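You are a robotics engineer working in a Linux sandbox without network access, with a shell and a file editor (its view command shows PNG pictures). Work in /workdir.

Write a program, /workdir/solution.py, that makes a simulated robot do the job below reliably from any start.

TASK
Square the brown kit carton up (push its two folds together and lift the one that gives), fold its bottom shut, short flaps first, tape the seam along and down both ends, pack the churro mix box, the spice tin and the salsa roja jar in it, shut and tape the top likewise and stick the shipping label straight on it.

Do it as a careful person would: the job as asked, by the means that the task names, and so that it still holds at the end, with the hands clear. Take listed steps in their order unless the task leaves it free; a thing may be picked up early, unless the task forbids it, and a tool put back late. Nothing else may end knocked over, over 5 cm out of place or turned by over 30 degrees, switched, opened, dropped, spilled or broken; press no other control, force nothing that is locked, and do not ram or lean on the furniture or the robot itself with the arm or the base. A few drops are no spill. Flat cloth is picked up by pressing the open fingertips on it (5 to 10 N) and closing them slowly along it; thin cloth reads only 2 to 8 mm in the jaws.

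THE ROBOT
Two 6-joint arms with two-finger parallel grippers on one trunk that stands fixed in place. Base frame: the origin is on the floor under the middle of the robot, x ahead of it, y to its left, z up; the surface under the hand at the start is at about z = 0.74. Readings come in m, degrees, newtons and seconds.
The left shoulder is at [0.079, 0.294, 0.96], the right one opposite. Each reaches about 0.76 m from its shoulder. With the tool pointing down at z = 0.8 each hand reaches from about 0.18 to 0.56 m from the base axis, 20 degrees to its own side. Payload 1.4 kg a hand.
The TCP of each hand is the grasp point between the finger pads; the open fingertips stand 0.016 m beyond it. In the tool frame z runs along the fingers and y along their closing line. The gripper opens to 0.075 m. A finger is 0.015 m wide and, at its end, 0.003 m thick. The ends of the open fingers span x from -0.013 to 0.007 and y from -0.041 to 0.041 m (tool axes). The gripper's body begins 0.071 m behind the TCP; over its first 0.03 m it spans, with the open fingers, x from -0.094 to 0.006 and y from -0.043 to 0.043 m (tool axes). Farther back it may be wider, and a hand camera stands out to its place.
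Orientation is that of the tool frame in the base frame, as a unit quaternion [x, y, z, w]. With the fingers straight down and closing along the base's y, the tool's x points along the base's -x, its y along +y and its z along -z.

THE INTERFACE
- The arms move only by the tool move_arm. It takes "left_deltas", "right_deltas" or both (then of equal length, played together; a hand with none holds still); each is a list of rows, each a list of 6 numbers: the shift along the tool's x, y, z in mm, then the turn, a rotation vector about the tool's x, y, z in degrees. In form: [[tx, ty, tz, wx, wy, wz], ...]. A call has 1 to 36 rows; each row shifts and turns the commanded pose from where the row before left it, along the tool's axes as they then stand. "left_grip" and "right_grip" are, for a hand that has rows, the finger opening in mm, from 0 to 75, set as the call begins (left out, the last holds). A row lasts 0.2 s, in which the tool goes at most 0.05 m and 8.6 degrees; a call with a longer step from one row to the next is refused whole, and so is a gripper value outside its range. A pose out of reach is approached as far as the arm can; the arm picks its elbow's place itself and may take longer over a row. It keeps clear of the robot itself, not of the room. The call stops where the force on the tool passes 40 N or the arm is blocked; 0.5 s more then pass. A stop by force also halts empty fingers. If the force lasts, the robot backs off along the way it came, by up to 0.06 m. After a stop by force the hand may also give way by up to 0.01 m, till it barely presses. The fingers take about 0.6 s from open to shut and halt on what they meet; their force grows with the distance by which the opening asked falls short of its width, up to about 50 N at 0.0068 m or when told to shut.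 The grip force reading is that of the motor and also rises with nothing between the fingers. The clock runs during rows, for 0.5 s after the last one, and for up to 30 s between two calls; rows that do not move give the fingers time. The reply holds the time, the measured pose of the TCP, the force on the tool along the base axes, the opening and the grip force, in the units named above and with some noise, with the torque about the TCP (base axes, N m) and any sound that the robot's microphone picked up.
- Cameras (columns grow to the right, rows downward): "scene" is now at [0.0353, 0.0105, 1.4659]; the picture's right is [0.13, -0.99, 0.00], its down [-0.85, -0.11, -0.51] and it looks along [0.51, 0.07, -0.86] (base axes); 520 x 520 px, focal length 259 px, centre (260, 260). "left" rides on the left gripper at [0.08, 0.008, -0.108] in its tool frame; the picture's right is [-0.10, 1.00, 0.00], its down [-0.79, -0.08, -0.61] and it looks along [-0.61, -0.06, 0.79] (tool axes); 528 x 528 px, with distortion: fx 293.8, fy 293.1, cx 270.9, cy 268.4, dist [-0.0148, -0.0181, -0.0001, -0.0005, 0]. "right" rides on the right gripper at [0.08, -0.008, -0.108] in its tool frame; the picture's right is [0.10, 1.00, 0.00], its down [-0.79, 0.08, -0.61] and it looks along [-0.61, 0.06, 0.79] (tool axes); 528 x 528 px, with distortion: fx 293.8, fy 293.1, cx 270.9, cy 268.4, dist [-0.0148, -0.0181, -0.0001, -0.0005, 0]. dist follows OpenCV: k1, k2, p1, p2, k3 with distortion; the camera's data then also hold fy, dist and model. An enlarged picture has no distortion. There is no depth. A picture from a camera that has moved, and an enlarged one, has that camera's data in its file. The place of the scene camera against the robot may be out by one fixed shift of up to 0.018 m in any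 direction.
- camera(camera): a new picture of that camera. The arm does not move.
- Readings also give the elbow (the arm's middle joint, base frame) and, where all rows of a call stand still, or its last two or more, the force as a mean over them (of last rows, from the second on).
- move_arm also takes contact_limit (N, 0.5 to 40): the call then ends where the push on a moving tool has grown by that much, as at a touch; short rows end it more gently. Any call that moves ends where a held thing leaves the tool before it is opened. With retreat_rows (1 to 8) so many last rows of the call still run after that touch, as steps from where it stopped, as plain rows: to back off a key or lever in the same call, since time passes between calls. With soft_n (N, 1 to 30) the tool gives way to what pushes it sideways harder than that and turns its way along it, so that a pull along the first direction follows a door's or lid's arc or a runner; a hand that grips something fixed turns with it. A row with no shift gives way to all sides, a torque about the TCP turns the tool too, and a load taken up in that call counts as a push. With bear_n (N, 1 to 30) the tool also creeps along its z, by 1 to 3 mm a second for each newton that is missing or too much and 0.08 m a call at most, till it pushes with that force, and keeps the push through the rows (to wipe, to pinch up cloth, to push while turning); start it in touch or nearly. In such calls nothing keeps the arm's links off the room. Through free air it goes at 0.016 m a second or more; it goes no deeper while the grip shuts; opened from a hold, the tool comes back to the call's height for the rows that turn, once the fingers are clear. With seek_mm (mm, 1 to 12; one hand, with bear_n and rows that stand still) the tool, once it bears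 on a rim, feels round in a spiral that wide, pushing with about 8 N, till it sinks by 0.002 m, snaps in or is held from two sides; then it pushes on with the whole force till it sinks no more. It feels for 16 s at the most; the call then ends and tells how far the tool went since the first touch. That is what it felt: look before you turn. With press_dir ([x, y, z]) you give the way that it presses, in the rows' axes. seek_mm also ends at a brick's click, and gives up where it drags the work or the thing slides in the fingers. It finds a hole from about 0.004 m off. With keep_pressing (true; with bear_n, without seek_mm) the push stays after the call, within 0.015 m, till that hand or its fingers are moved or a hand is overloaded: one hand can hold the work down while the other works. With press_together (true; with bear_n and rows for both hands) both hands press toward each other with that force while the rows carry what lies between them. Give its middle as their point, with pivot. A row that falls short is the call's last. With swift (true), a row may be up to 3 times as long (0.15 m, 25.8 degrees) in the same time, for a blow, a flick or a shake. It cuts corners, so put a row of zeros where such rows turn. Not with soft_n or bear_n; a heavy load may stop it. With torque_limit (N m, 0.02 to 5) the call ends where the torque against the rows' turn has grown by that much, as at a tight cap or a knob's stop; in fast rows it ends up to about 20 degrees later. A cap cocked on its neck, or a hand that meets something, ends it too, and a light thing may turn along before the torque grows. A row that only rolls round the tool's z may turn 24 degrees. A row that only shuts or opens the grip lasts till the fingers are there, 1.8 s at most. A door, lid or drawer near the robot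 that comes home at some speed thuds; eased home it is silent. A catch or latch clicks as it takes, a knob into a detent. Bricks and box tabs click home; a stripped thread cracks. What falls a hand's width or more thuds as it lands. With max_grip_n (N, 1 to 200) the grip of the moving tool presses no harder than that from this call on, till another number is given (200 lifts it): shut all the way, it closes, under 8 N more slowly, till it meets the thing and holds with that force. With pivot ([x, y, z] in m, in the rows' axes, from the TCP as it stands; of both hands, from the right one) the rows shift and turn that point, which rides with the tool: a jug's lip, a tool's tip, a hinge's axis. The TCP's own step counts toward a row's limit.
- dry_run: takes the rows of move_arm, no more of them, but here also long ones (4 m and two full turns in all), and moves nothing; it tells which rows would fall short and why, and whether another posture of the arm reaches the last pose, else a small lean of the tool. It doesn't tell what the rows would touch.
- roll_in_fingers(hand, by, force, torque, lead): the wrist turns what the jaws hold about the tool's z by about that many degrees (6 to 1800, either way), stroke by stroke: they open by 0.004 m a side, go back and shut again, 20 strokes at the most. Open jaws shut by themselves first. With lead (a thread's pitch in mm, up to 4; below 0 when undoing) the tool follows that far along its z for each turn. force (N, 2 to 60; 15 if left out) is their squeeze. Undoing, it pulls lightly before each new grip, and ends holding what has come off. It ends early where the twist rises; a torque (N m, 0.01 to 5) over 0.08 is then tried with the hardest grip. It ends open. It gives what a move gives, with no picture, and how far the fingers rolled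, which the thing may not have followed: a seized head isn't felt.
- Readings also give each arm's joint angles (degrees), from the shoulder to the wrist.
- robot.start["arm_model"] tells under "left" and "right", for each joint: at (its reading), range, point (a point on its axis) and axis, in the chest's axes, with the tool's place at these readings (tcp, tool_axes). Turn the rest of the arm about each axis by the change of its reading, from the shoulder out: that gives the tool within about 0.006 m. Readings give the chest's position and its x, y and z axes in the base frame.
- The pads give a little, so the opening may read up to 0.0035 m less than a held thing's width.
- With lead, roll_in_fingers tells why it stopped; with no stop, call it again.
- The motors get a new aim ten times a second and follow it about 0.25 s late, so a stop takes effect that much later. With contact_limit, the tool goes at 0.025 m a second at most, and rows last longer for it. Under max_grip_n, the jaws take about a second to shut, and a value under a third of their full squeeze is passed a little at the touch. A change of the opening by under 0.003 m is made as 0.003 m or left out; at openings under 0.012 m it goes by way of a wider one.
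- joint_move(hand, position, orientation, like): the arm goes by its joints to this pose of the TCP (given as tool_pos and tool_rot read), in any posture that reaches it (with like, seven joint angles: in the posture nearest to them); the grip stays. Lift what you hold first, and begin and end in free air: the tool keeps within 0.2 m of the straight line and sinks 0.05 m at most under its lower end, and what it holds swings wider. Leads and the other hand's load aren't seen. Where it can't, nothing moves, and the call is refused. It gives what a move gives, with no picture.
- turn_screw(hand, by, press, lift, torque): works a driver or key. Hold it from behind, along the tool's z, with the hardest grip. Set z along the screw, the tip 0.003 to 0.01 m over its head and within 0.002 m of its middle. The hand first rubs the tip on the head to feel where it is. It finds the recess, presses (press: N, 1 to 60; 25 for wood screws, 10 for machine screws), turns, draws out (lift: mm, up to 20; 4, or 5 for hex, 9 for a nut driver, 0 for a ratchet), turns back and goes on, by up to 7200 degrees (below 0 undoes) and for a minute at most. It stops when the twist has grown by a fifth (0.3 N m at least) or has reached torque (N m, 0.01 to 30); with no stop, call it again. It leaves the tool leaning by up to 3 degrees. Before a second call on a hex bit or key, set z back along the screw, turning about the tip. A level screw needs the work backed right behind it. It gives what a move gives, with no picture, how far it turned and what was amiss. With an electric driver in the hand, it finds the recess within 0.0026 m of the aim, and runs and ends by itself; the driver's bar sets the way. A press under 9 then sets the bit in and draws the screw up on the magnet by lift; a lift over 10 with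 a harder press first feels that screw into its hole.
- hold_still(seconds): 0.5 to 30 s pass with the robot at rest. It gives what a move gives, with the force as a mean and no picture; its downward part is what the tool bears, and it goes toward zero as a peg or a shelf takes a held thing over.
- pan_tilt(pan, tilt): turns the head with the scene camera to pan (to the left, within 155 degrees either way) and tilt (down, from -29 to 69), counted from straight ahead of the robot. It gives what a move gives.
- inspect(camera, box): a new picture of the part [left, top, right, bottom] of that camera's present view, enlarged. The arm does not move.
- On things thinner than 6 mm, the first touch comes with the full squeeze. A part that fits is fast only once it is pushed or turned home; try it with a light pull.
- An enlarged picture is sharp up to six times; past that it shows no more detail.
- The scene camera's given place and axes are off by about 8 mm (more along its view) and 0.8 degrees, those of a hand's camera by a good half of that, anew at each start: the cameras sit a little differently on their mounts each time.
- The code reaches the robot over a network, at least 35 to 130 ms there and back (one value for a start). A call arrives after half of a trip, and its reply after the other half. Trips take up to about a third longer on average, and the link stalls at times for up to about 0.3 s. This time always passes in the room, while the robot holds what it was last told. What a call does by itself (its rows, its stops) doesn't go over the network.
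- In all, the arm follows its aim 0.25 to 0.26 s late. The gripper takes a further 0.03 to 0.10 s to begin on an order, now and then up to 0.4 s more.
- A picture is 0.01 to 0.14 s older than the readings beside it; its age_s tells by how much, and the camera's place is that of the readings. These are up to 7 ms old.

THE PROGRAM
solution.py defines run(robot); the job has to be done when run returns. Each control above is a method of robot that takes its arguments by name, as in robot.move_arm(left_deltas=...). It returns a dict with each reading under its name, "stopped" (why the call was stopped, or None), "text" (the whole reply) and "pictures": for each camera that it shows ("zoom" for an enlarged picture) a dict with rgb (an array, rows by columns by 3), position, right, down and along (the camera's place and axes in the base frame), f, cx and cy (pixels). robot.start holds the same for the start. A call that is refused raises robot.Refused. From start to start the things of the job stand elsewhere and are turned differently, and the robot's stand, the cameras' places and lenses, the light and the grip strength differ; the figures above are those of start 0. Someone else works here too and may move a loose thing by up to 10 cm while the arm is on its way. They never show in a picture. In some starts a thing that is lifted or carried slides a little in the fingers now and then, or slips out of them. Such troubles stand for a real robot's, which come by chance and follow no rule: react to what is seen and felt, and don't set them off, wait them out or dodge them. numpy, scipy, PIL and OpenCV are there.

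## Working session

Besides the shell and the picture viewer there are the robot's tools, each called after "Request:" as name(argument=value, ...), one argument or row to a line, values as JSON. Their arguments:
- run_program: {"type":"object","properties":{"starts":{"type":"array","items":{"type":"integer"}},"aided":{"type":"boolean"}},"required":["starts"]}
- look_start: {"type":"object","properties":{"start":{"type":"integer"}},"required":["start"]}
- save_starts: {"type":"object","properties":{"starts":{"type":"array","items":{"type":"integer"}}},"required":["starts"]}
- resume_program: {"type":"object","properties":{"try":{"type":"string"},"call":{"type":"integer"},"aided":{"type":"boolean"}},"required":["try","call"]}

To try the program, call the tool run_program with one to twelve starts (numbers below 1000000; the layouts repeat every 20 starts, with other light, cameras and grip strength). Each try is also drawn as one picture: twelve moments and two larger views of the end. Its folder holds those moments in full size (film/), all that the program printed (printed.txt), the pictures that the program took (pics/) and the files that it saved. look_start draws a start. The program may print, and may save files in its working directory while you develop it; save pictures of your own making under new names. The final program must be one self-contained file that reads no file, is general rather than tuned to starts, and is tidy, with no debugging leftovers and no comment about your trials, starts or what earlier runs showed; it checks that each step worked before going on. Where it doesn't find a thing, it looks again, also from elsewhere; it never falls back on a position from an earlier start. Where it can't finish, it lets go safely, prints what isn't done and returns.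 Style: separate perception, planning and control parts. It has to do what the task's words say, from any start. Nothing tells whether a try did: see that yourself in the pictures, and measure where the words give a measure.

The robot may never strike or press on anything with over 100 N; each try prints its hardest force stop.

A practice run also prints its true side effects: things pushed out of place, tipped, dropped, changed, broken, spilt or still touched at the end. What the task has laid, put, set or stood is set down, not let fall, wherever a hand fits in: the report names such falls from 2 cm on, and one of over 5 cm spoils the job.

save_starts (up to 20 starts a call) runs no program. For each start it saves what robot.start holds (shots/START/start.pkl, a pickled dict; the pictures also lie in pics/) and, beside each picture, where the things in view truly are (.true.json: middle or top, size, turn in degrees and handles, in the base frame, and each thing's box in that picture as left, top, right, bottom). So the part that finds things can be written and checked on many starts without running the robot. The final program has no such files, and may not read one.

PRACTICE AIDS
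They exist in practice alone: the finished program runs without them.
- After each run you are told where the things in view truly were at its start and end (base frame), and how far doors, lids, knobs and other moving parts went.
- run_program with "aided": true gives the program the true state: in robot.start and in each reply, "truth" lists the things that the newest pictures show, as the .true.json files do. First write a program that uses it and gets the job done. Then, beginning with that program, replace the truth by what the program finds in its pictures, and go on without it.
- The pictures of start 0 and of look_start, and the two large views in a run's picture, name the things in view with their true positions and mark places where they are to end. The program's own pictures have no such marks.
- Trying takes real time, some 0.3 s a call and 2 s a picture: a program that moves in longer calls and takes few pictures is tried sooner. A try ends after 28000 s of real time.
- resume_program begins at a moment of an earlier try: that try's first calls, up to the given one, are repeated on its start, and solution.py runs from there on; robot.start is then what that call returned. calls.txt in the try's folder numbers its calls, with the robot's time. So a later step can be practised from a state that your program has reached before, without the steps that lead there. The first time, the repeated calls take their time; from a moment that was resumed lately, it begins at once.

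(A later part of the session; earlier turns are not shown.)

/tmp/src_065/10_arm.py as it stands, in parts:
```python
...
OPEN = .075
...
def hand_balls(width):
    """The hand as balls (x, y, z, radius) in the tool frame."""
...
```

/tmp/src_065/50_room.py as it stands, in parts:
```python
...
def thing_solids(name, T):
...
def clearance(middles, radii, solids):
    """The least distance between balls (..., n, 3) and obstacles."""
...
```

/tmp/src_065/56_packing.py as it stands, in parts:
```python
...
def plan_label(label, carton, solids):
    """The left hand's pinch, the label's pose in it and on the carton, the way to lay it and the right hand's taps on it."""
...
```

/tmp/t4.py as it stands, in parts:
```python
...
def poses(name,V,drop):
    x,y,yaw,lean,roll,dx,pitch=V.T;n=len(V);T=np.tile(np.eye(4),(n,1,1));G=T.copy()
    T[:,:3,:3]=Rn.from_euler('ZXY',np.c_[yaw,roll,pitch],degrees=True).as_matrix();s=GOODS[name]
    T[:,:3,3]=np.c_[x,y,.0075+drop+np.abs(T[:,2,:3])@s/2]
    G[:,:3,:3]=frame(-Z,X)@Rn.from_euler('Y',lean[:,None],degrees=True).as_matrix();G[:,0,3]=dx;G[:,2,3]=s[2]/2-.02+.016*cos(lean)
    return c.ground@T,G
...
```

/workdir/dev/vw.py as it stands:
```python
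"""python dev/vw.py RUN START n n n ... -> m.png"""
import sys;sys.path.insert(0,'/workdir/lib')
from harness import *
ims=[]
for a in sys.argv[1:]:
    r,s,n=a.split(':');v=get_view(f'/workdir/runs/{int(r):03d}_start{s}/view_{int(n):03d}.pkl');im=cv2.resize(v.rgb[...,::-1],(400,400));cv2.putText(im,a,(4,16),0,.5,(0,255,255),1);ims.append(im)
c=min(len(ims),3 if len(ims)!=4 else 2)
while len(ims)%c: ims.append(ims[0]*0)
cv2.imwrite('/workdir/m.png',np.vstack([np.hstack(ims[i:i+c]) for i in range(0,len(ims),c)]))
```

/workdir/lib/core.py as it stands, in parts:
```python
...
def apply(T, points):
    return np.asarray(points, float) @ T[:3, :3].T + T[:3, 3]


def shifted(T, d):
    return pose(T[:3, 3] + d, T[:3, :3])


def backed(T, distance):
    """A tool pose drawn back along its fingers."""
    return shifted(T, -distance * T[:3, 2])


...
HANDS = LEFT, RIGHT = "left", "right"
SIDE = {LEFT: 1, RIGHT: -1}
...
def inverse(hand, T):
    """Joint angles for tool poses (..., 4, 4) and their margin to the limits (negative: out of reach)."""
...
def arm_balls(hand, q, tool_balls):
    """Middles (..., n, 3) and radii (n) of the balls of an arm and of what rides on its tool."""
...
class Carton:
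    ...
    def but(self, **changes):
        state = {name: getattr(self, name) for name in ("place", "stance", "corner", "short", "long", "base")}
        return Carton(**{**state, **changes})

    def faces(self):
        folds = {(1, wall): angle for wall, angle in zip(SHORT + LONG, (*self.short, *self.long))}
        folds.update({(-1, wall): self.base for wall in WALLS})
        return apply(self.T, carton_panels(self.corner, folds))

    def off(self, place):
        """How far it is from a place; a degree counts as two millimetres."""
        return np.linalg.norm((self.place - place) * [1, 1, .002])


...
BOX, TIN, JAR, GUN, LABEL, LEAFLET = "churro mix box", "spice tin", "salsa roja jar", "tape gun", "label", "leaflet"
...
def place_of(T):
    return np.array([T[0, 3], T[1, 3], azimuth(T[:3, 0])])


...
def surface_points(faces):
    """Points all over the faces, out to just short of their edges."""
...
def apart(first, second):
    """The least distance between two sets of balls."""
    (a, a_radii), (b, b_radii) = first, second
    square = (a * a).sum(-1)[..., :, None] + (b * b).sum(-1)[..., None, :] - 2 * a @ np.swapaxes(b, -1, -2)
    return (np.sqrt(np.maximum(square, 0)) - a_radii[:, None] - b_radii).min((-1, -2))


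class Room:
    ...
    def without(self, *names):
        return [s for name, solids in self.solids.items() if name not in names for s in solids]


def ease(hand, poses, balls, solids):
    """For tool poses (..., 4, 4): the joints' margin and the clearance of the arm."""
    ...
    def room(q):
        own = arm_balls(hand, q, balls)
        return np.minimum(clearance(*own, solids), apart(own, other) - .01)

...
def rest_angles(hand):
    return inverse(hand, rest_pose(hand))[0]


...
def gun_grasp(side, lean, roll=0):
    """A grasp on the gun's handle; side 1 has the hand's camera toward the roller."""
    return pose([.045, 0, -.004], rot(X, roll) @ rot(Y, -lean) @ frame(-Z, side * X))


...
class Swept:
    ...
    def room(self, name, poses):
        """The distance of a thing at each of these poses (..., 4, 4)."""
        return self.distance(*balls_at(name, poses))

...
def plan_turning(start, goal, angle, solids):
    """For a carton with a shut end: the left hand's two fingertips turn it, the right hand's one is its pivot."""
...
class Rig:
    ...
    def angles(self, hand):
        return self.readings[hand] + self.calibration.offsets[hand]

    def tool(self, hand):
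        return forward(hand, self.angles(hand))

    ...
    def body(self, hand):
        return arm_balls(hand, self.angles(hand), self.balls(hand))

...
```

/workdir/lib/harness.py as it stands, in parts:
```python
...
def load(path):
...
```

View /workdir/m.png

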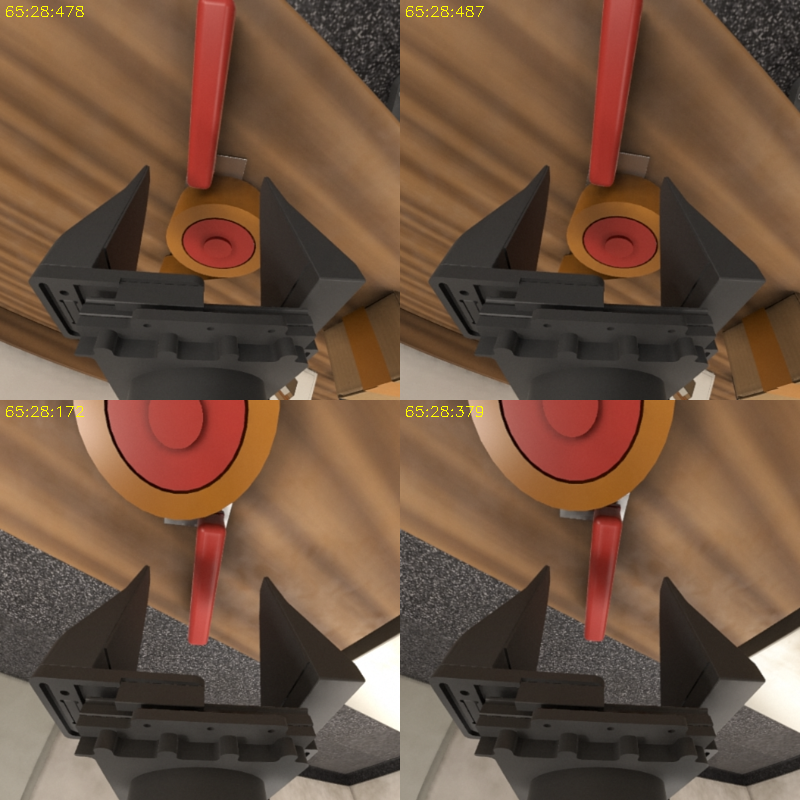

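```bash
cd /workdir; sed -n 1,43p src/50_room.py; sed -n 72,173p src/50_room.py; grep -n "def hand_balls" -B16 -A26 src/10_arm.py; cat > /tmp/a.py <<'E'
import sys;sys.path.insert(0,'/workdir/lib')
from harness import *
balls=hand_balls(OPEN)
for side in (-1,1):
  for roll in (0,-8,8,-16,16):
    print(side,roll,[int(1000*clearance(apply(gun_grasp(side,lean,roll),balls[:,:3]),balls[:,3],thing_solids(GUN,np.eye(4))[1:3])) for lean in range(-20,61,10)])
E
python /tmp/a.py
```

```text
# ======================================================================================
# Planning: clearance and routes
# ======================================================================================

NO_BALLS = np.zeros((0, 4))
PLATFORM = [(pose([.145, 0, .873]), np.array([.005, .43, .02])), (pose([.045, 0, .873]), np.array([.105, .2, .02]))]  # under the shoulders
PEDESTAL = PLATFORM + [(pose([0, 0, .9]), np.array([.06, .06, .6])), (pose([.03, .01, 1.5]), np.array([.09, .12, .09]))]


class Aim:
    """A tool pose, with the force that a point of the tool is to exert there."""

    def __init__(self, T, force=(0, 0, 0), at=fingertip()):
        self.T, self.force, self.at = T, np.array(force, float), at

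    def toward(self, other, t):
        return Aim(between(self.T, other.T, t), self.force * (1 - t) + other.force * t, other.at)


def solid(T, size, middle=(0, 0, 0)):
    """An obstacle: a pose and half sizes."""
    return T @ pose(middle), np.asarray(size) / 2


def sheets(faces):
    """Obstacles for boards with these faces."""
    solids = []
    for a, b, c, d in faces:
        axes = frame(np.cross(b - a, d - a), b - a)
        solids.append(solid(pose((a + c) / 2, axes), [np.linalg.norm(b - a), np.linalg.norm(d - a), BOARD]))
    return solids


UNKNOWN = [solid(pose([.7, -.1, TABLE]), [1.1, 2.2, .16]), solid(pose([.9, -.2, TABLE]), [.5, 1., .62])]


def leaflet_solids(place):
    foot = planar(*place, TABLE) @ pose([0, 0, 0], rot(X, -LEAFLET_LEAN))
    return [solid(foot, [LEAFLET_SIZE[0], .06, LEAFLET_SIZE[1]], [0, .03, LEAFLET_SIZE[1] / 2])]


        distance = np.sqrt((np.maximum(over, 0) ** 2).sum(-1)) + np.minimum(over.max(-1), 0)
        least = np.minimum(least, (distance - radii).min(-1))
    return least


def apart(first, second):
    """The least distance between two sets of balls."""
    (a, a_radii), (b, b_radii) = first, second
    square = (a * a).sum(-1)[..., :, None] + (b * b).sum(-1)[..., None, :] - 2 * a @ np.swapaxes(b, -1, -2)
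    return (np.sqrt(np.maximum(square, 0)) - a_radii[:, None] - b_radii).min((-1, -2))


class Room:
    """The obstacles by name."""

    def __init__(self):
        self.solids = {"table": [solid(pose([.7, -.1, TABLE - .058]), [1.1, 2.2, .1])], "robot": PEDESTAL}

    def without(self, *names):
        return [s for name, solids in self.solids.items() if name not in names for s in solids]


def ease(hand, poses, balls, solids):
    """For tool poses (..., 4, 4): the joints' margin and the clearance of the arm."""
    q, margin = inverse(hand, poses)
    clear = np.full(margin.shape, -1.)
    if (margin > 0).any():
        clear[margin > 0] = clearance(*arm_balls(hand, q[margin > 0], balls), solids)
    return margin, clear


def merit(hand, strokes, balls, solids, enough=.02):
    """For strokes (n, steps, 4, 4): positive where all steps are in reach and clear, 1 where they amply are."""
    strokes = np.asarray(strokes)
    result = np.minimum((inverse(hand, strokes)[1].min(-1) - 3) / 12, 1)
    for part in np.array_split(np.flatnonzero(result > 0), 1 + len(result) * strokes.shape[1] // 2000):
        if len(part):
            result[part] = np.minimum(result[part], ease(hand, strokes[part], balls, solids)[1].min(-1) / enough)
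    return result


def joint_line(hand, a, b, step=.02):
    """Joint angles from a to b, so close that no part of the arm jumps farther than the step."""
    travel = np.radians(np.abs(b - a)) @ [.5, .5, .4, .28, .22, .14]
    return np.linspace(a, b, 2 + int(travel / step))


def find_route(hand, start, goal, balls, solids, other, known=(), ample=.025):
    """Joint waypoints from start to goal that keep clear of the obstacles and of the other arm's balls; known ones are tried too."""
    def room(q):
        own = arm_balls(hand, q, balls)
        return np.minimum(clearance(*own, solids), apart(own, other) - .01)

    ends = np.array([start, goal])
    end_room, end_tools = room(ends), forward(hand, ends)

    def passable(q):
        away = np.linalg.norm(forward(hand, q)[:, None, :3, 3] - end_tools[:, :3, 3], axis=-1)
        return room(q) >= np.minimum((end_room - .003 + .15 * away).min(1), ample)

    if passable(joint_line(hand, start, goal)).all():
        return [start, goal]
    random = np.random.default_rng(0)
    near = [shifted(backed(T, back), up * Z) for T in end_tools for back in (0, .05, .1) for up in (0, .05, .11, .2)]
    q, margin = inverse(hand, np.array(near))
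    nodes = np.vstack([ends, q[margin > 1], rest_angles(hand), *known])
    blocked = set()
    for count in (30, 80, 150):
        mixes = start + (goal - start) * random.uniform(-.1, 1.1, (count, 6)) + random.normal(0, 1, (count, 6)) * [15, 20, 20, 25, 20, 20]
        mixes = np.clip(mixes, LIMITS[:, 0] + 3, LIMITS[:, 1] - 3)
        mixes = mixes[np.abs(inverse(hand, forward(hand, mixes))[0] - mixes).max(1) < .1]
        nodes = np.vstack([nodes, mixes[passable(mixes)]])
        cost = np.linalg.norm((nodes[:, None] - nodes) * [1.5, 1.5, 1.2, .8, .7, .5], axis=-1) + 15
        queue, done = [(cost[0, 1], 0., [0])], set()
        for _ in range(400):
            if not queue:
                break
            _, length, path = heapq.heappop(queue)
            last, leg = path[-1], tuple(path[-2:])
            if last in done or leg in blocked:
                continue
            if len(leg) == 2 and not passable(joint_line(hand, *nodes[list(leg)])).all():
                blocked.add(leg)
                continue
            if last == 1:
                return list(nodes[path])
            done.add(last)
            for k in set(range(len(nodes))) - done:
                heapq.heappush(queue, (length + cost[last, k] + cost[k, 1] * (k != 1), length + cost[last, k], path + [k]))
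    if ample > .02:
        return find_route(hand, start, goal, balls, solids, other, known, .012)
    raise Failure(f"no clear way for the {hand} arm")


def rest_pose(hand):
    """Where a hand waits, out of the way and of the cameras' sight."""
    out = heading(55 * SIDE[hand])
    return pose([.06, .3 * SIDE[hand], 1.03] + .27 * out, frame(-Z + .15 * out, -out))


def rest_angles(hand):
    return inverse(hand, rest_pose(hand))[0]
106-    """How far a point of the tool gives way to a force (3 x 3, m / N)."""
107-    J = jacobian(hand, q, local)
108-    return J / STIFFNESS @ J.T
109-
110-
111-def fingertip(width=0., finger=0):
112-    """The end of one finger (1 or -1), or the middle between both (0), in the tool frame."""
113-    return np.array([-.002, finger * (width / 2 + .0015), .016])
114-
115-
116-def finger_edges(width):
117-    """Points along the edges of both fingers, in the tool frame."""
118-    return np.array([(x, f * (width / 2 + y), .016 - back) for back in np.arange(0, .066, .002) for f in (-1, 1)
119-                     for x in (.005, -.008 - 1.3 * back) for y in (0, .003 + .3 * back)])
120-
121-
122:def hand_balls(width):
123-    """The hand as balls (x, y, z, radius) in the tool frame."""
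124-    slices = [(.013, .003, (.002, -.005)), (.002, .005, (0, -.01, -.021)),
125-              (-.012, .007, (-.002, -.014, -.026, -.037)), (-.028, .0105, (-.005, -.022, -.039, -.055)),
126-              (-.048, .015, (-.01, -.033, -.056, -.079))]
127-    balls = [(x, f * (width / 2 + r - .001), z, r) for z, r, xs in slices for x in xs for f in (-1, 1)]
128-    balls += [(x, y, -.085, .021) for x in (-.075, -.044, -.013) for y in (-.024, .024)]
129-    balls += [(x, 0, -.064, .016) for x in (-.078, -.044, -.01)] + [(-.044, 0, z, .035) for z in (-.12, -.145, -.17)]
130-    return np.array(balls + [(.08, 0, -.115, .019)] + [(x, 0, -.12, .011) for x in (.01, .031, .052)])
131-
132-
133-def arm_balls(hand, q, tool_balls):
134-    """Middles (..., n, 3) and radii (n) of the balls of an arm and of what rides on its tool."""
135-    T, places, axes = chain(hand, q)
136-    riding = np.einsum("...ij,nj->...ni", T[..., :3, :3], tool_balls[:, :3]) + T[..., None, :3, 3]
137-    links = [(1, t) for t in (0, .25, .5, .75)] + [(2, t) for t in (0, .2, .4, .6, .8)] + [(3, 0), (3, .5)]
138-    fixed = np.stack([places[..., k, :] * (1 - t) + places[..., k + 1, :] * t for k, t in links], -2)
139-    motor = np.stack([places[..., 4, :] + SIDE[hand] * out * axes[..., 4, :] for out in (.04, .072)], -2)
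140-    return np.concatenate([riding, fixed, motor], -2), np.r_[tool_balls[:, 3], [.05] * 9, .042, .04, .038, .038]
-1 0 [-34, -25, -15, -6, 0, 3, 9, 15, 19]
-1 -8 [-37, -32, -22, -13, -5, 1, 9, 15, 19]
-1 8 [-29, -19, -9, -4, 0, 4, 10, 16, 19]
-1 -16 [-36, -32, -28, -20, -13, -5, 5, 15, 19]
-1 16 [-23, -13, -6, -4, 0, 5, 12, 16, 19]
1 0 [18, 26, 31, 29, 27, 25, 24, 22, 21]
1 -8 [15, 24, 31, 29, 27, 25, 24, 22, 21]
1 8 [21, 26, 31, 29, 27, 25, 24, 22, 21]
1 -16 [14, 23, 31, 29, 27, 25, 24, 22, 21]
1 16 [21, 27, 32, 29, 27, 25, 24, 22, 21]
```

```bash
cd /workdir; grep -n -A12 "DONE 8" runs/065_start38/log.txt | cut -c1-200; W=200 ./tt 065 38 560 580; python dev/vw.py 65:38:573 65:38:578 2>&1 | tail -1; ls runs/065_start38/view_57* runs/065_start38/view_56*; cat runs/065_start38/printed.txt | tail -30 | cut -c1-200
```

```text
141:[573 952s] DONE 8 shutting and taping its top
142-[578 998s]  see whole/recover 0.72 on its sh [454 -145 -89] c88 [90 90 90 90] err [4 -8 -0] c88 [90 90 90 90]
143-[580 1029s]  see whole/recover 0.72 on its sh [454 -144 -89] c88 [90 90 90 90] err [4 -7 -0] c88 [90 90 90 90]
144-[582 1060s]  see whole/recover 0.76 on its sh [454 -145 -89] c88 [90 90 90 90] err [4 -7 -0] c88 [90 90 90 90]
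145-[584 1091s]  see whole/recover 0.73 on its sh [454 -145 -89] c87 [90 90 90 90] err [4 -8 -0] c88 [90 90 90 90]
146-[586 1122s]  see whole/recover 0.75 on its sh [454 -145 -89] c88 [90 90 90 90] err [4 -8 -0] c88 [90 90 90 90]
147-[588 1153s]  see whole/recover 0.74 on its sh [454 -145 -89] c87 [90 90 90 90] err [4 -8 -0] c88 [90 90 90 90]
148-Traceback (most recent call last):
149-  File "/workdir/lib/core.py", line 2208, in travel
150-    routes[hand] = find_route(hand, at[hand], targets[hand], balls[hand], solids, other, self.routes[hand])
151-                   ~~~~~~~~~~^^^^^^^^^^^^^^^^^^^^^^^^^^^^^^^^^^^^^^^^^^^^^^^^^^^^^^^^^^^^^^^^^^^^^^^^^^^^^^
152-  File "/workdir/lib/core.py", line 1186, in find_route
153-    return find_route(hand, start, goal, balls, solids, other, known, .012)
560 bear/drive L lag[-8 -6 -6] F[3 -1 15] w0 R lag[1 -1 11] F[-4 -0 -2] w22 | [527 -136 792] -89 90 c88 [90 90 90 90] heard: rip 
561 glide/drive L lag[-8 -6 -6] F[1 -1 16] w0 R lag[-1 1 6] F[10 -5 -0] w22 | [527 -136 792] -89 90 c88 [90 90 90 90]  
562 lift_off/drive L lag[-3 -4 -5] F[-6 -5 -2] w0 | [527 -136 792] -89 90 c88 [90 90 90 90]  
563 rest/travel/drive L lag[-2 2 -3] F[-1 1 2] w0 | [527 -136 792] -89 90 c88 [90 90 90 90]  
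564 glide/drive R lag[-0 2 4] F[4 -1 -3] w22 | [527 -136 792] -89 90 c88 [90 90 90 90]  
567 put/travel/drive R lag[0 3 3] F[1 1 -5] w22 | [527 -136 792] -89 90 c88 [90 90 90 90]  
568 put/drive R lag[-0 2 4] F[-6 -4 -3] w22 | [527 -136 792] -89 90 c88 [90 90 90 90]  
569 put/drive R lag[1 1 0] F[-6 -4 -0] w22 | [527 -136 792] -89 90 c88 [90 90 90 90]  
570 seal/put/grip R lag[0 1 1] F[-2 -2 1] w75 | [527 -136 792] -89 90 c88 [90 90 90 90]  
571 put/drive R lag[-1 1 -5] F[-1 -0 -2] w75 | [527 -136 792] -89 90 c88 [90 90 90 90]  
575 turn/travel/grip L lag[-2 1 -4] F[1 -0 -1] w70 R lag[-1 0 -3] F[1 -1 -0] w0 | [527 -136 792] -89 90 c88 [90 90 90 90]  
576 relax/drive L lag[-2 1 -2] F[-1 0 1] w70 R lag[1 0 -1] F[2 0 0] w0 | [527 -136 792] -89 90 c88 [90 90 90 90]  
577 rest/travel/drive R lag[0 2 -3] F[-2 -0 -1] w0 | [527 -136 792] -89 90 c88 [90 90 90 90]  
579 relax/drive L lag[-1 1 -2] F[-0 -0 2] w70 R lag[0 0 0] F[3 2 2] w0 | [527 -136 792] -89 90 c88 [90 90 90 90]  
runs/065_start38/view_565.pkl
runs/065_start38/view_572.pkl
runs/065_start38/view_573.pkl
runs/065_start38/view_574.pkl
runs/065_start38/view_578.pkl
```

```bash
cd /workdir; cat > /tmp/a.py <<'E'
import sys;sys.path.insert(0,'/workdir/lib')
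from harness import *
job,_,_=pickle.load(open('runs/065_start38/ck_8.pkl','rb'))
rig=job.rig
print(job.carton.place, place_of(job.poses[LABEL]), place_of(job.poses[GUN]), job.table)
for h in HANDS: print(h, rig.tool(h)[:3,3].round(3), rig.angles(h).round(1), rig.widths[h], rest_angles(h).round(1))
print(apart(rig.body(LEFT),rig.body(RIGHT)))
for n,s in job.room.solids.items(): print(n, [round(float(clearance(*rig.body(h),s)),3) for h in HANDS], [round(float(clearance(*arm_balls(h,rest_angles(h),hand_balls(OPEN)),s)),3) for h in HANDS])
E
python /tmp/a.py
```

```text
[  0.454  -0.145 -89.17 ] [  0.624   0.017 -71.204] [ 0.356 -0.704 29.804] (np.float64(0.2650000000000001), np.float64(0.30000000000000115), np.float64(-0.9049999999999999))
left [0.216 0.523 1.026] [-55.    2.7  90.5  78.4  89.9  -0.2] 0.0 [-55.    2.3  89.9  79.2  90.   -0. ]
right [ 0.397 -0.678  0.829] [-52.7  60.8  47.1  72.9  91.5  97.2] 0.075 [-55.    2.3  89.9  79.2  90.    0. ]
0.532304784539787
table [0.191, 0.081] [0.191, 0.191]
robot [0.046, 0.045] [0.046, 0.046]
leaflet [0.755, 0.247] [0.755, 0.43]
carton [0.43, 0.272] [0.43, 0.28]
label [0.53, 0.549] [0.53, 0.549]
feeder [0.53, 0.569] [0.53, 0.57]
tape gun [0.918, 0.034] [0.918, 0.273]
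```

```bash
cd /workdir; cat src/56_packing.py src/58_places.py; cat > /tmp/a.py <<'E'
import sys;sys.path.insert(0,'/workdir/lib')
from harness import *
self,_,_=pickle.load(open('runs/065_start38/ck_8.pkl','rb'))
rig=self.rig
def plan(carton):
    return plan_label(self.poses[LABEL], carton, self.room.without(LABEL, "carton"))
def score(place):
    goal, solids = self.carton.but(place=place), self.room.without("carton")
    room = clearance(surface_points(goal.faces()), .02, solids[1:] + thing_solids(GUN, self.homes[GUN]))
    return min(plan(goal)[1], plan_turning(self.carton, goal, 0, solids)[1] + .5, 40 * room, .7) - self.carton.off(place)
print(plan(self.carton)[1])
best=max(self.places.labelling,key=score); print(best,score(best))
(poses,lengthwise,width),sc=plan_turning(self.carton,self.carton.but(place=best),0,self.room.without('carton'))
print(sc,width)
for h in HANDS:
    T=shifted(poses[h][0],-SIDE[h]*.025*lengthwise[0]); q,m=inverse(h,T); print(h,T.round(3),q.round(1),m)
    b=arm_balls(h,q,hand_balls(width if h==LEFT else 0))
    print({n:round(float(clearance(*b,s)),3) for n,s in self.room.solids.items()})
    for back in (0,.02,.05,.1):
        print(back,[ (round(float(x),3) if i else int(x)) for up in (0,.02,.05,.11,.2) for i,x in enumerate(ease(h,shifted(backed(T,back),up*Z)[None],hand_balls(width if h==LEFT else 0),self.room.without())) for x in x])
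E
python /tmp/a.py
```

```text
# ======================================================================================
# Planning: packing and labelling
# ======================================================================================

FLOOR = 2 * BOARD + .004  # the height at which goods are let go

# The least and the most x, y, yaw, roll and pitch at which each of the goods is let go, in the carton's plan.
# Only the tin is low enough to lie where the short flaps swing down.
SLOTS = {BOX: ((0, -.042, 178, 0, -4), (0, -.032, 182, 22, 6)),
         TIN: ((.058, .03, 170, -22, -4), (.062, .04, 188, 0, 9)),
         JAR: ((-.018, .026, 150, -22, -6), (-.013, .04, 210, 0, 9))}


def improve(score, values, low, high, rounds=5, count=30):
    """A random search from each row of values on; gives the best values and their scores."""
    random = np.random.default_rng(0)
    for k in range(rounds):
        steps = random.normal(0, .4 * .6 ** k, (len(values), count, len(low))) * np.subtract(high, low)
        steps[:, 0] = 0
        trials = np.clip(values[:, None] + steps, low, high)
        scores = score(trials)
        values = trials[np.arange(len(values)), scores.argmax(1)]
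    return values, scores.max(1)


def in_carton(carton, name, values, height):
    """Poses of one of the goods for values (..., 5) as in SLOTS, with its lowest edge at the height."""
    T = np.zeros(values.shape[:-1] + (4, 4))
    T[..., :3, :3] = Rotation.from_euler("ZXY", values[..., 2:].reshape(-1, 3), degrees=True).as_matrix().reshape(T[..., :3, :3].shape)
    T[..., :2, 3], T[..., 2, 3], T[..., 3, 3] = values[..., :2], height + np.abs(T[..., 2, :3]) @ GOODS[name] / 2, 1
    return carton.ground @ T


def resting_in(name, T):
    """Where in the carton's plan a thing comes to lie that is let go at the pose T."""
    return planar(T[0, 3], T[1, 3] - .025 * T[1, 2], azimuth(T[:3, 0]), 2 * BOARD + GOODS[name][2] / 2)


def packing_room(carton, name, poses, grips, beside):
    """How much room the left hand and the thing have; touching other goods matters less than touching the carton."""
    faces = carton.faces()
    boards = sheets(np.concatenate([faces[:4], faces[5::2]]))
    q, margin = inverse(LEFT, poses @ grips)
    hand = arm_balls(LEFT, q, hand_balls(gripped_width(name) + .008))
    outline = np.unique(SHAPES[name][0].reshape(-1, 3).round(4), axis=0)
    thing = outline @ np.swapaxes(poses[..., :3, :3], -1, -2) + poses[..., None, :3, 3]
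    soft = np.minimum(clearance(thing, 0, boards + beside), clearance(*hand, beside))
    return np.minimum(np.minimum(clearance(*hand, boards), soft + .005), (margin - 4) / 300)


def plan_packing_grasps(carton, name, beside):
    """The best grasps on one of the goods, and the room that each leaves in the carton."""
    reach = (GOODS[name][0] - GOODS[name][1]) / 2 * .95
    grips = np.array([pose([x, 0, GOODS[name][2] / 2 - .02 + .016 * cos(lean)], frame(-Z, X) @ rot(Y, lean))
                      for lean in range(-45, 10, 9) for x in sorted({-reach, 0, reach})])
    low, high = SLOTS[name]
    rooms = improve(lambda v: packing_room(carton, name, in_carton(carton, name, v, FLOOR), grips[:, None], beside),
                    np.tile(np.mean(SLOTS[name], 0), (len(grips), 1)), low, high)[1]
    best = [k for k in np.argsort(-rooms)[:3 if name == JAR else 6] if rooms[k] > min(.004, rooms.max() - .002)]
    return grips[best], rooms[best]


def roominess(carton):
    return min(.006, *(plan_packing_grasps(carton, name, [])[1][0] for name in (BOX, JAR)))


def packing_picks(name, poses, grips, rooms, solids):
    """Scores (poses, symmetries, grips) for picking one of the goods up with each packing grasp."""
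    turned = symmetries(name)[:, None] @ grips
    picks = handling(LEFT, poses, turned.reshape(-1, 4, 4), solids).reshape(len(poses), len(turned), -1)
    return graded(np.minimum(picks, .4), -100 * rooms)


def plan_packing_way(carton, name, grip, beside):
    """Tool poses from the carton's floor up to above its flaps."""
    low, high = np.array(SLOTS[name])
    values, way = np.mean(SLOTS[name], 0)[None], []
    for rise, play in ((0, 0), (.022, 1), (.05, 1), (.08, 1), (.115, 1), (.15, .5), (.19, 0)):
        def score(trials):
            room = packing_room(carton, name, in_carton(carton, name, trials, FLOOR + rise), grip, beside)
            return np.minimum(room, .025) - np.abs(trials - values[:, None]) @ [.02, .02, 2e-5, 2e-5, 2e-5]

        values = improve(score, values, low, high, count=50)[0]
        way.append(in_carton(carton, name, values[0], FLOOR + rise) @ grip)
        low, high = values[0] + play * np.outer([-1, 1], [.012, .014, 6, 9, 4])
    return np.array(way)


PINCH, PINCH_GAP, DROOP = np.array([0, -.041, 0]), .032, .003  # where the fingertips meet on the label's overhang
TAPPING = 7.


def plan_label(label, carton, solids):
    """The left hand's pinch, the label's pose in it and on the carton, the way to lay it and the right hand's taps on it."""
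    boards = sheets(carton.faces())
    styles = np.array(list(itertools.product(range(-60, 61, 15), (-1, 1), (0, 10, 20, 30))))
    flat = np.array([placed(rot(Z, yaw) @ frame(Y, side * X), fingertip(), PINCH + .02 * sin(yaw) * X) for yaw, side, _ in styles])
    pinches = flat @ np.array([about(fingertip(), X, -side * pitch) for _, side, pitch in styles])
    strokes = label @ np.stack([pinches @ pose(-.045 * Z), pinches, pose(.07 * Z) @ pinches], 1)
    merits = np.minimum(*(merit(LEFT, strokes, hand_balls(PINCH_GAP), *obstacles) for obstacles in ((solids, .005), (boards, .03))))
    picks = graded(merits, np.abs(styles) @ [.004, 0, .012])
    best = -9, None
    for side, tilt in itertools.product((-1, 1), (28, 35, 42)):
        spot = carton.lid @ planar(0, side * (FLANK - LABEL_SIZE[0] / 2 - .006), -90, BOARD)
        arc = [spot @ pose([0, ahead, up]) @ about(PINCH, X, -tilt) for ahead, up in ((.025, .11), (.025, .07), (.009, .04), (0, .011))]
        layings = np.array(arc) @ flat[:, None]
        scores = graded(np.minimum(merit(LEFT, layings, hand_balls(.008), solids + boards, .004), picks + 1), tilt / 100 - picks)
        k = scores.argmax()
        if scores[k] > best[0]:
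            best = scores[k], (pinches[k], inv(flat[k]), spot, layings[k])
    if best[1] is None:
        return None, -9
    spot, laying = best[1][2:]
    styles = np.array(list(itertools.product((0, 15, 30, 45), (-1, 1))))
    axes = np.array([carton.lid[:3, :3] @ rot(Y, lean) @ frame(-Z, side * X) for lean, side in styles])
    taps = at_tips(axes[:, None], apply(spot, [(0, y, 0) for y in np.linspace(.046, -.046, 5)]))
    merits = touching(RIGHT, approached(taps, .03 * Z), [boards], solids, .056)
    room = apart(arm_balls(RIGHT, inverse(RIGHT, taps[:, 0])[0], hand_balls(.04)), arm_balls(LEFT, inverse(LEFT, laying[-1])[0], hand_balls(0)))
    taps, score = pick(taps, np.minimum(merits, room / .03 - .3), styles[:, 0] / 150)
    return (*best[1], taps), min(best[0], score)


# ======================================================================================
# Planning: where on the table each part of the job is done
# ======================================================================================

DRIFT = np.array([-.003, .018, -1])  # of the carton's place as it is squared


def plan_with(plan, *arguments, solids, gun):
    """A plan that keeps off the gun if it can."""
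    result, score = plan(*arguments, solids + gun)
    return result if score > .1 else plan(*arguments, solids)[0]


def squaring_sweep(carton, styles):
    return Swept([(hand, poses, 0) for hand, poses in squaring_strokes(carton.but(corner=FLAT), styles).items()])


def standing_sweep(lying, goal, solids, gun):
    hand, poses = plan_with(plan_standing, lying, goal, solids=solids, gun=gun)
    return Swept([(hand, poses, LEADING_GAP)], [lying, goal, lying.but(place=goal.place)])


def laying_sweep(start, lying, solids, gun):
    poses, lengthwise, width = plan_with(plan_turning, start, lying, -90, solids=solids, gun=gun)
    return Swept([(hand, [shifted(T, -SIDE[hand] * off * along) for T, along in zip(poses[hand], lengthwise) for off in (0, .03)],
                   width * (hand == LEFT)) for hand in HANDS], [start, lying])


class Places:
    """The carton's places for each part of the job, and what is swept over before and after the bottom is taped."""

    def __init__(self, flat, table, solids, gun):
        front, self.flat = table[0], flat.place
        self.taping = np.array([max(.445, front + .105), -.14, -87])
        self.labelling = np.array(list(itertools.product({max(x, front + .105) for x in (.38, .41, .445)}, (-.24, -.19, -.14, -.075), (-88, -74))))
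        packings = [Carton((x, y, -90), ON_BOTTOM) for y in (-.035, -.06, -.01) for x in {max(x, front + .1) for x in (.4, .37)}]
        self.packing = max(packings, key=lambda carton: 5 * roominess(carton) + carton.place[0] / 100
                           + min(clearance(surface_points(carton.faces()), 0, solids[1:]), .055)).place
        self.folding = [self.taping, self.taping + [-.01, .005, 3], *(np.array([self.packing[0], y, yaw]) for y, yaw in ((-.1, -80), (-.1, -70), (-.16, -75)))]

        def turning_over(place):
            lying = Carton(place, short=90, long=90)
            scores = plan_turning(lying.but(stance=ON_FLAPS), lying, -90, solids)[1], self.upright(lying, solids)[1]
            return min(*scores, .4) - 3 * lying.off(self.taping)

        shifts = [(0, 0, 0), (0, -.015, -5), (0, .015, -1), (0, -.05, -5), (-.03, -.05, -7), (-.03, -.08, -11), (0, -.085, -9)]
        self.turning = max((np.maximum(self.taping + shift, [front + .1, -1, -180]) for shift in shifts), key=turning_over)

        def ranked(places, obstacles, cost):
            plans = [(score - 1.5 * flat.off(place) - .1 * (flat.off(place) > 0) - cost(place), np.array(place), styles, score)
                     for place, (styles, score) in zip(places, plan_squaring(places, table, obstacles))]
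            return sorted(plans, key=lambda plan: -plan[0])

        def unwieldy(place):
            return -1.2 * np.mean([np.clip(self.upright(Carton(place + DRIFT + shift), solids)[1], -2.5, .4) for shift in (0, [-.012, 0, 4])])

        def cramped(place):
            return 22 * max(.443 - place[0] + .0033 * (place[2] + 95), 0) + 4 * max(place[1] + .08, 0)

        grid = itertools.product(np.arange(.37, .51, .03), np.arange(-.26, .02, .03), (-108, -102, -95, -88))
        best = ranked([flat.place, *grid], solids, cramped)[:16]
        costs = {tuple(plan[1]): unwieldy(plan[1]) for plan in best}
        plans = ranked(list(costs), solids, lambda place: costs[place] + .4) + ranked(list(costs), solids + gun, costs.get)
        rank, self.squaring, styles, self.squaring_score = max(plans, key=lambda plan: plan[0])
        if rank < -5:
            raise Failure("there is no place to square the carton")
        self.early = Swept(cartons=[flat.but(place=place) for place in sliding_way(flat, self.squaring, solids)])
        self.early += squaring_sweep(Carton(self.squaring), styles)
        lying = Carton(self.squaring + DRIFT)
        self.early += standing_sweep(lying, self.upright(lying, solids)[0], solids, gun) + Swept(cartons=[Carton(self.taping, ON_FLAPS)])
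        self.late = self.turning_over_sweep(solids, [])

    def upright(self, lying, solids):
        """Where best to stand the lying carton on its far end, and the score for that."""
        others = [(self.packing[0], y, yaw) for y, yaw in ((-.1, -80), (-.04, -78), (-.1, -70), (-.16, -75), (-.05, -68))]
        plans = []
        for place in [self.taping if lying.loose else self.packing, *others]:
            goal = Carton(place, ON_FLAPS if lying.loose else ON_BOTTOM)
            plans.append((goal, plan_standing(lying, goal, solids)[1] - .15 * bool(plans)))
            if plans[-1][1] > .55:
                break
        return max(plans, key=lambda plan: plan[1])

    def turning_over_sweep(self, solids, gun):
        lying = Carton(self.turning, short=90, long=90)
        return (laying_sweep(lying.but(stance=ON_FLAPS), lying, solids, gun) + standing_sweep(lying, self.upright(lying, solids)[0], solids, gun)
                + Swept(cartons=[Carton(self.packing, ON_BOTTOM)]))
-9
[  0.38  -0.24 -88.  ] 0.5622161470162621
0.3628057653667238 0.07
left [[-0.863  0.5   -0.076  0.451]
 [ 0.092  0.007 -0.996  0.01 ]
 [-0.497 -0.866 -0.052  0.794]
 [ 0.     0.     0.     1.   ]] [ 16.2  67.3  96.7 -59.7  12.2  46.2] 10.24473119282798
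{'table': 0.009, 'robot': 0.04, 'leaflet': 0.224, 'carton': 0.022, 'label': 0.012, 'feeder': 0.013, 'tape gun': 0.541}
0 [10, 0.009, 10, 0.004, 10, 0.017, 10, 0.035, 10, 0.04]
0.02 [7, 0.01, 7, 0.01, 7, 0.024, 7, 0.04, 7, 0.04]
0.05 [4, 0.012, 4, 0.028, 4, 0.038, 4, 0.04, 4, 0.04]
0.1 [1, 0.015, 1, 0.035, 1, 0.04, 1, 0.04, 1, 0.04]
right [[-0.88   0.13   0.458  0.447]
 [ 0.46   0.475  0.75  -0.295]
 [-0.12   0.87  -0.478  0.802]
 [ 0.     0.     0.     1.   ]] [-21.8  42.4 112.9   7.6  30.   11.6] 27.979883250745264
{'table': 0.059, 'robot': 0.041, 'leaflet': 0.19, 'carton': 0.019, 'label': 0.276, 'feeder': 0.279, 'tape gun': 0.099}
0 [27, 0.019, 27, 0.019, 27, 0.02, 27, 0.041, 27, 0.041]
0.02 [27, 0.034, 27, 0.034, 27, 0.037, 27, 0.041, 27, 0.041]
0.05 [26, 0.042, 26, 0.042, 26, 0.042, 26, 0.042, 22, 0.042]
0.1 [26, 0.042, 26, 0.042, 26, 0.042, 22, 0.042, 2, 0.042]
```

```bash
cd /workdir; echo 22; W=190 ./tt 065 22 392 420; echo 31; W=190 ./tt 065 31 128 156
```

```text
22
393 grip_flap/drive R lag[-1 0 3] F[-1 1 1] w70 | [475 -34 792] -95 90 c87 [0 85 -1 81]  
394 lead/grip_flap/grip R lag[-2 3 3] F[0 1 0] w2 | [463 -32 792] -95 90 c87 [0 85 -2 81]  
395 lead/drive R lag[-5 -0 2] F[-3 1 2] w2 | [520 -126 792] -86 90 c87 [0 85 -2 81]  
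396 shift/lead/grip R lag[-1 -1 0] F[-0 1 0] w70 | [520 -126 792] -86 90 c87 [0 85 -1 81]  
397 lead/drive R lag[0 -4 -4] F[1 -3 -2] w70 | [520 -126 792] -86 90 c87 [0 85 -1 81]  
399 slf/travel/grip L lag[0 -1 -1] F[0 0 -0] w60 R lag[1 -4 -2] F[0 -1 -0] w0 | [520 -126 792] -86 90 c87 [0 85 -1 81]  
400 slf/travel/drive L lag[4 -2 -1] F[-6 -6 -3] w60 R lag[-2 -1 2] F[-1 -1 1] w0 | [520 -126 792] -86 90 c87 [0 85 -1 81]  
403 slf/drive L lag[3 1 4] F[1 0 0] w60 | [520 -126 792] -86 90 c87 [0 85 -1 81]  
404 seal/slf/grip L lag[3 1 3] F[-0 -1 0] w2 | [520 -126 792] -86 90 c87 [0 85 -1 81]  
406 fold/drive L lag[2 1 2] F[4 1 6] w2 R lag[-1 2 4] F[-1 6 0] w0 | [520 -126 792] -86 90 c87 [0 85 -1 81]  
408 fold/drive L lag[1 -0 2] F[-5 -10 3] w2 R lag[6 8 1] F[-1 2 3] w0 | [516 -135 796] -88 91 c89 [13 85 2 81]  
410 fold/drive L lag[1 -3 2] F[1 -3 6] w2 R lag[8 12 8] F[3 10 4] w0 | [513 -138 801] -88 93 c90 [25 85 4 82]  
412 fold/drive L lag[0 -3 1] F[-1 -5 5] w2 R lag[8 8 5] F[2 8 4] w0 | [513 -139 801] -88 93 c90 [28 85 4 83]  
414 fold/drive L lag[-0 9 2] F[4 -1 7] w2 R lag[-11 -58 -33] F[-0 -2 1] w0 | [526 -135 792] -88 90 c90 [23 85 -2 82]  
416 fold/drive L lag[-0 8 2] F[2 -1 6] w2 R lag[2 -40 -34] F[1 3 0] w0 | [526 -135 792] -88 90 c90 [23 85 -2 82]  
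417 relax/drive L lag[1 -1 1] F[-5 -5 -1] w2 R lag[0 -1 -0] F[-0 0 -1] w0 | [526 -135 792] -88 90 c90 [23 85 -2 82]  
418 back_off/drive L lag[-4 -17 -16] F[-4 -6 -6] w2 | [529 -135 797] -90 88 c90 [23 85 -1 82]  
419 back_off/drive R lag[-0 4 2] F[-2 3 -1] w0 | [525 -140 795] -90 87 c90 [23 85 -1 82]  
420 back_off/drive L lag[-3 -18 -19] F[-4 -8 -8] w2 | [529 -141 800] -93 85 c90 [23 85 1 82]  
31
128 lead/travel/grip L lag[6 2 -1] F[1 -1 0] w70 | [359 -130 866] -56 90 c88 [-2 91 -2 92]  
129 lead/travel/drive L lag[1 2 -5] F[4 0 2] w70 | [359 -130 866] -56 90 c88 [-2 91 -2 92]  
131 grip_flap/drive L lag[1 1 3] F[1 -0 2] w70 | [359 -130 866] -56 90 c88 [-2 91 -2 92]  
132 lead/grip_flap/grip L lag[1 2 -0] F[-2 -1 -0] w3 | [358 -131 867] -56 90 c88 [-1 90 -1 92]  
133 lead/drive L lag[0 1 1] F[1 -0 1] w3 | [373 -135 868] -85 90 c87 [-1 90 -1 92]  
134 shift/lead/grip L lag[-1 0 -0] F[-1 -1 1] w70 | [373 -134 866] -85 90 c87 [-1 90 -1 92]  
135 lead/drive L lag[-2 1 1] F[-5 -6 -4] w70 | [373 -134 866] -85 90 c87 [-1 90 -1 92]  
137 slf/travel/grip L lag[-1 -0 1] F[-1 -2 -2] w60 | [373 -134 866] -85 90 c87 [-1 90 -1 92]  
138 slf/travel/drive L lag[0 0 -2] F[1 1 1] w60 R lag[3 -2 0] F[0 -0 1] w0 | [373 -134 866] -85 90 c87 [-1 90 -1 92]  
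140 slf/drive L lag[-1 -0 -3] F[7 5 1] w60 | [373 -134 866] -85 90 c87 [-1 90 -1 92]  
141 seal/slf/grip L lag[-1 -1 -4] F[0 0 -0] w3 | [373 -134 866] -86 90 c87 [-1 90 -1 92]  
142 fold/drive L lag[-2 -1 -5] F[-3 -3 0] w3 R lag[2 -1 -5] F[-0 6 1] w0 | [372 -134 867] -86 90 c87 [-1 90 -1 92]  
143 fold/drive L lag[-3 1 -5] F[-1 -5 3] w3 R lag[4 -10 -15] F[-0 7 4] w0 | [371 -134 866] -87 90 c88 [-0 90 22 92]  
144 fold/drive L lag[-3 -1 -5] F[1 -4 6] w3 R lag[3 -6 -13] F[0 9 4] w0 | [369 -134 866] -87 90 c88 [0 90 35 92]  
145 fold/drive L lag[-3 -5 -5] F[-2 -5 2] w3 R lag[1 -5 -6] F[1 6 4] w0 | [365 -134 866] -88 89 c89 [2 90 45 92]  
146 fold/drive L lag[-2 -9 -5] F[5 2 7] w3 R lag[3 3 1] F[1 6 2] w0 | [360 -134 866] -88 89 c88 [2 90 42 92]  
147 fold/drive L lag[-3 -10 -6] F[-3 -5 1] w3 R lag[3 15 8] F[1 1 5] w0 | [359 -134 866] -88 90 c88 [2 90 39 92]  
148 fold/drive L lag[-3 -10 -5] F[2 -1 3] w3 R lag[3 16 8] F[1 7 9] w0 | [359 -134 866] -88 90 c88 [2 90 40 92]  
149 fold/drive L lag[-3 -10 -6] F[-1 -4 2] w3 R lag[3 14 6] F[1 5 8] w0 | [358 -134 866] -88 90 c88 [2 90 43 92]  
150 fold/drive L lag[-3 -10 -6] F[-2 -4 3] w3 R lag[4 13 4] F[2 3 8] w0 | [358 -134 866] -88 90 c88 [2 90 47 92]  
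151 fold/drive L lag[-3 -14 -6] F[1 -1 6] w3 R lag[4 29 -1] F[0 -1 6] w0 | [354 -134 865] -88 89 c88 [3 90 31 92]  
152 fold/drive L lag[-4 -22 -7] F[3 -1 6] w3 R lag[7 4 0] F[1 8 6] w0 | [346 -134 864] -93 83 c89 [10 90 36 92]  
153 let_go/back_off/grip L lag[-6 -12 -8] F[0 -5 3] w18 R lag[6 2 -1] F[1 6 6] w0 | [348 -133 864] -96 83 c91 [9 90 37 92]  
154 relax/drive L lag[-1 -4 -1] F[5 4 2] w18 R lag[2 3 3] F[0 2 1] w0 | [337 -118 866] -107 90 c92 [2 90 23 92]  
155 back_off/drive L lag[1 2 -3] F[1 1 -0] w18 | [331 -113 866] -103 90 c87 [0 90 22 92]  
156 back_off/drive R lag[-1 -1 -2] F[-1 1 -0] w0 | [330 -113 866] -103 90 c87 [0 90 22 92]  
```

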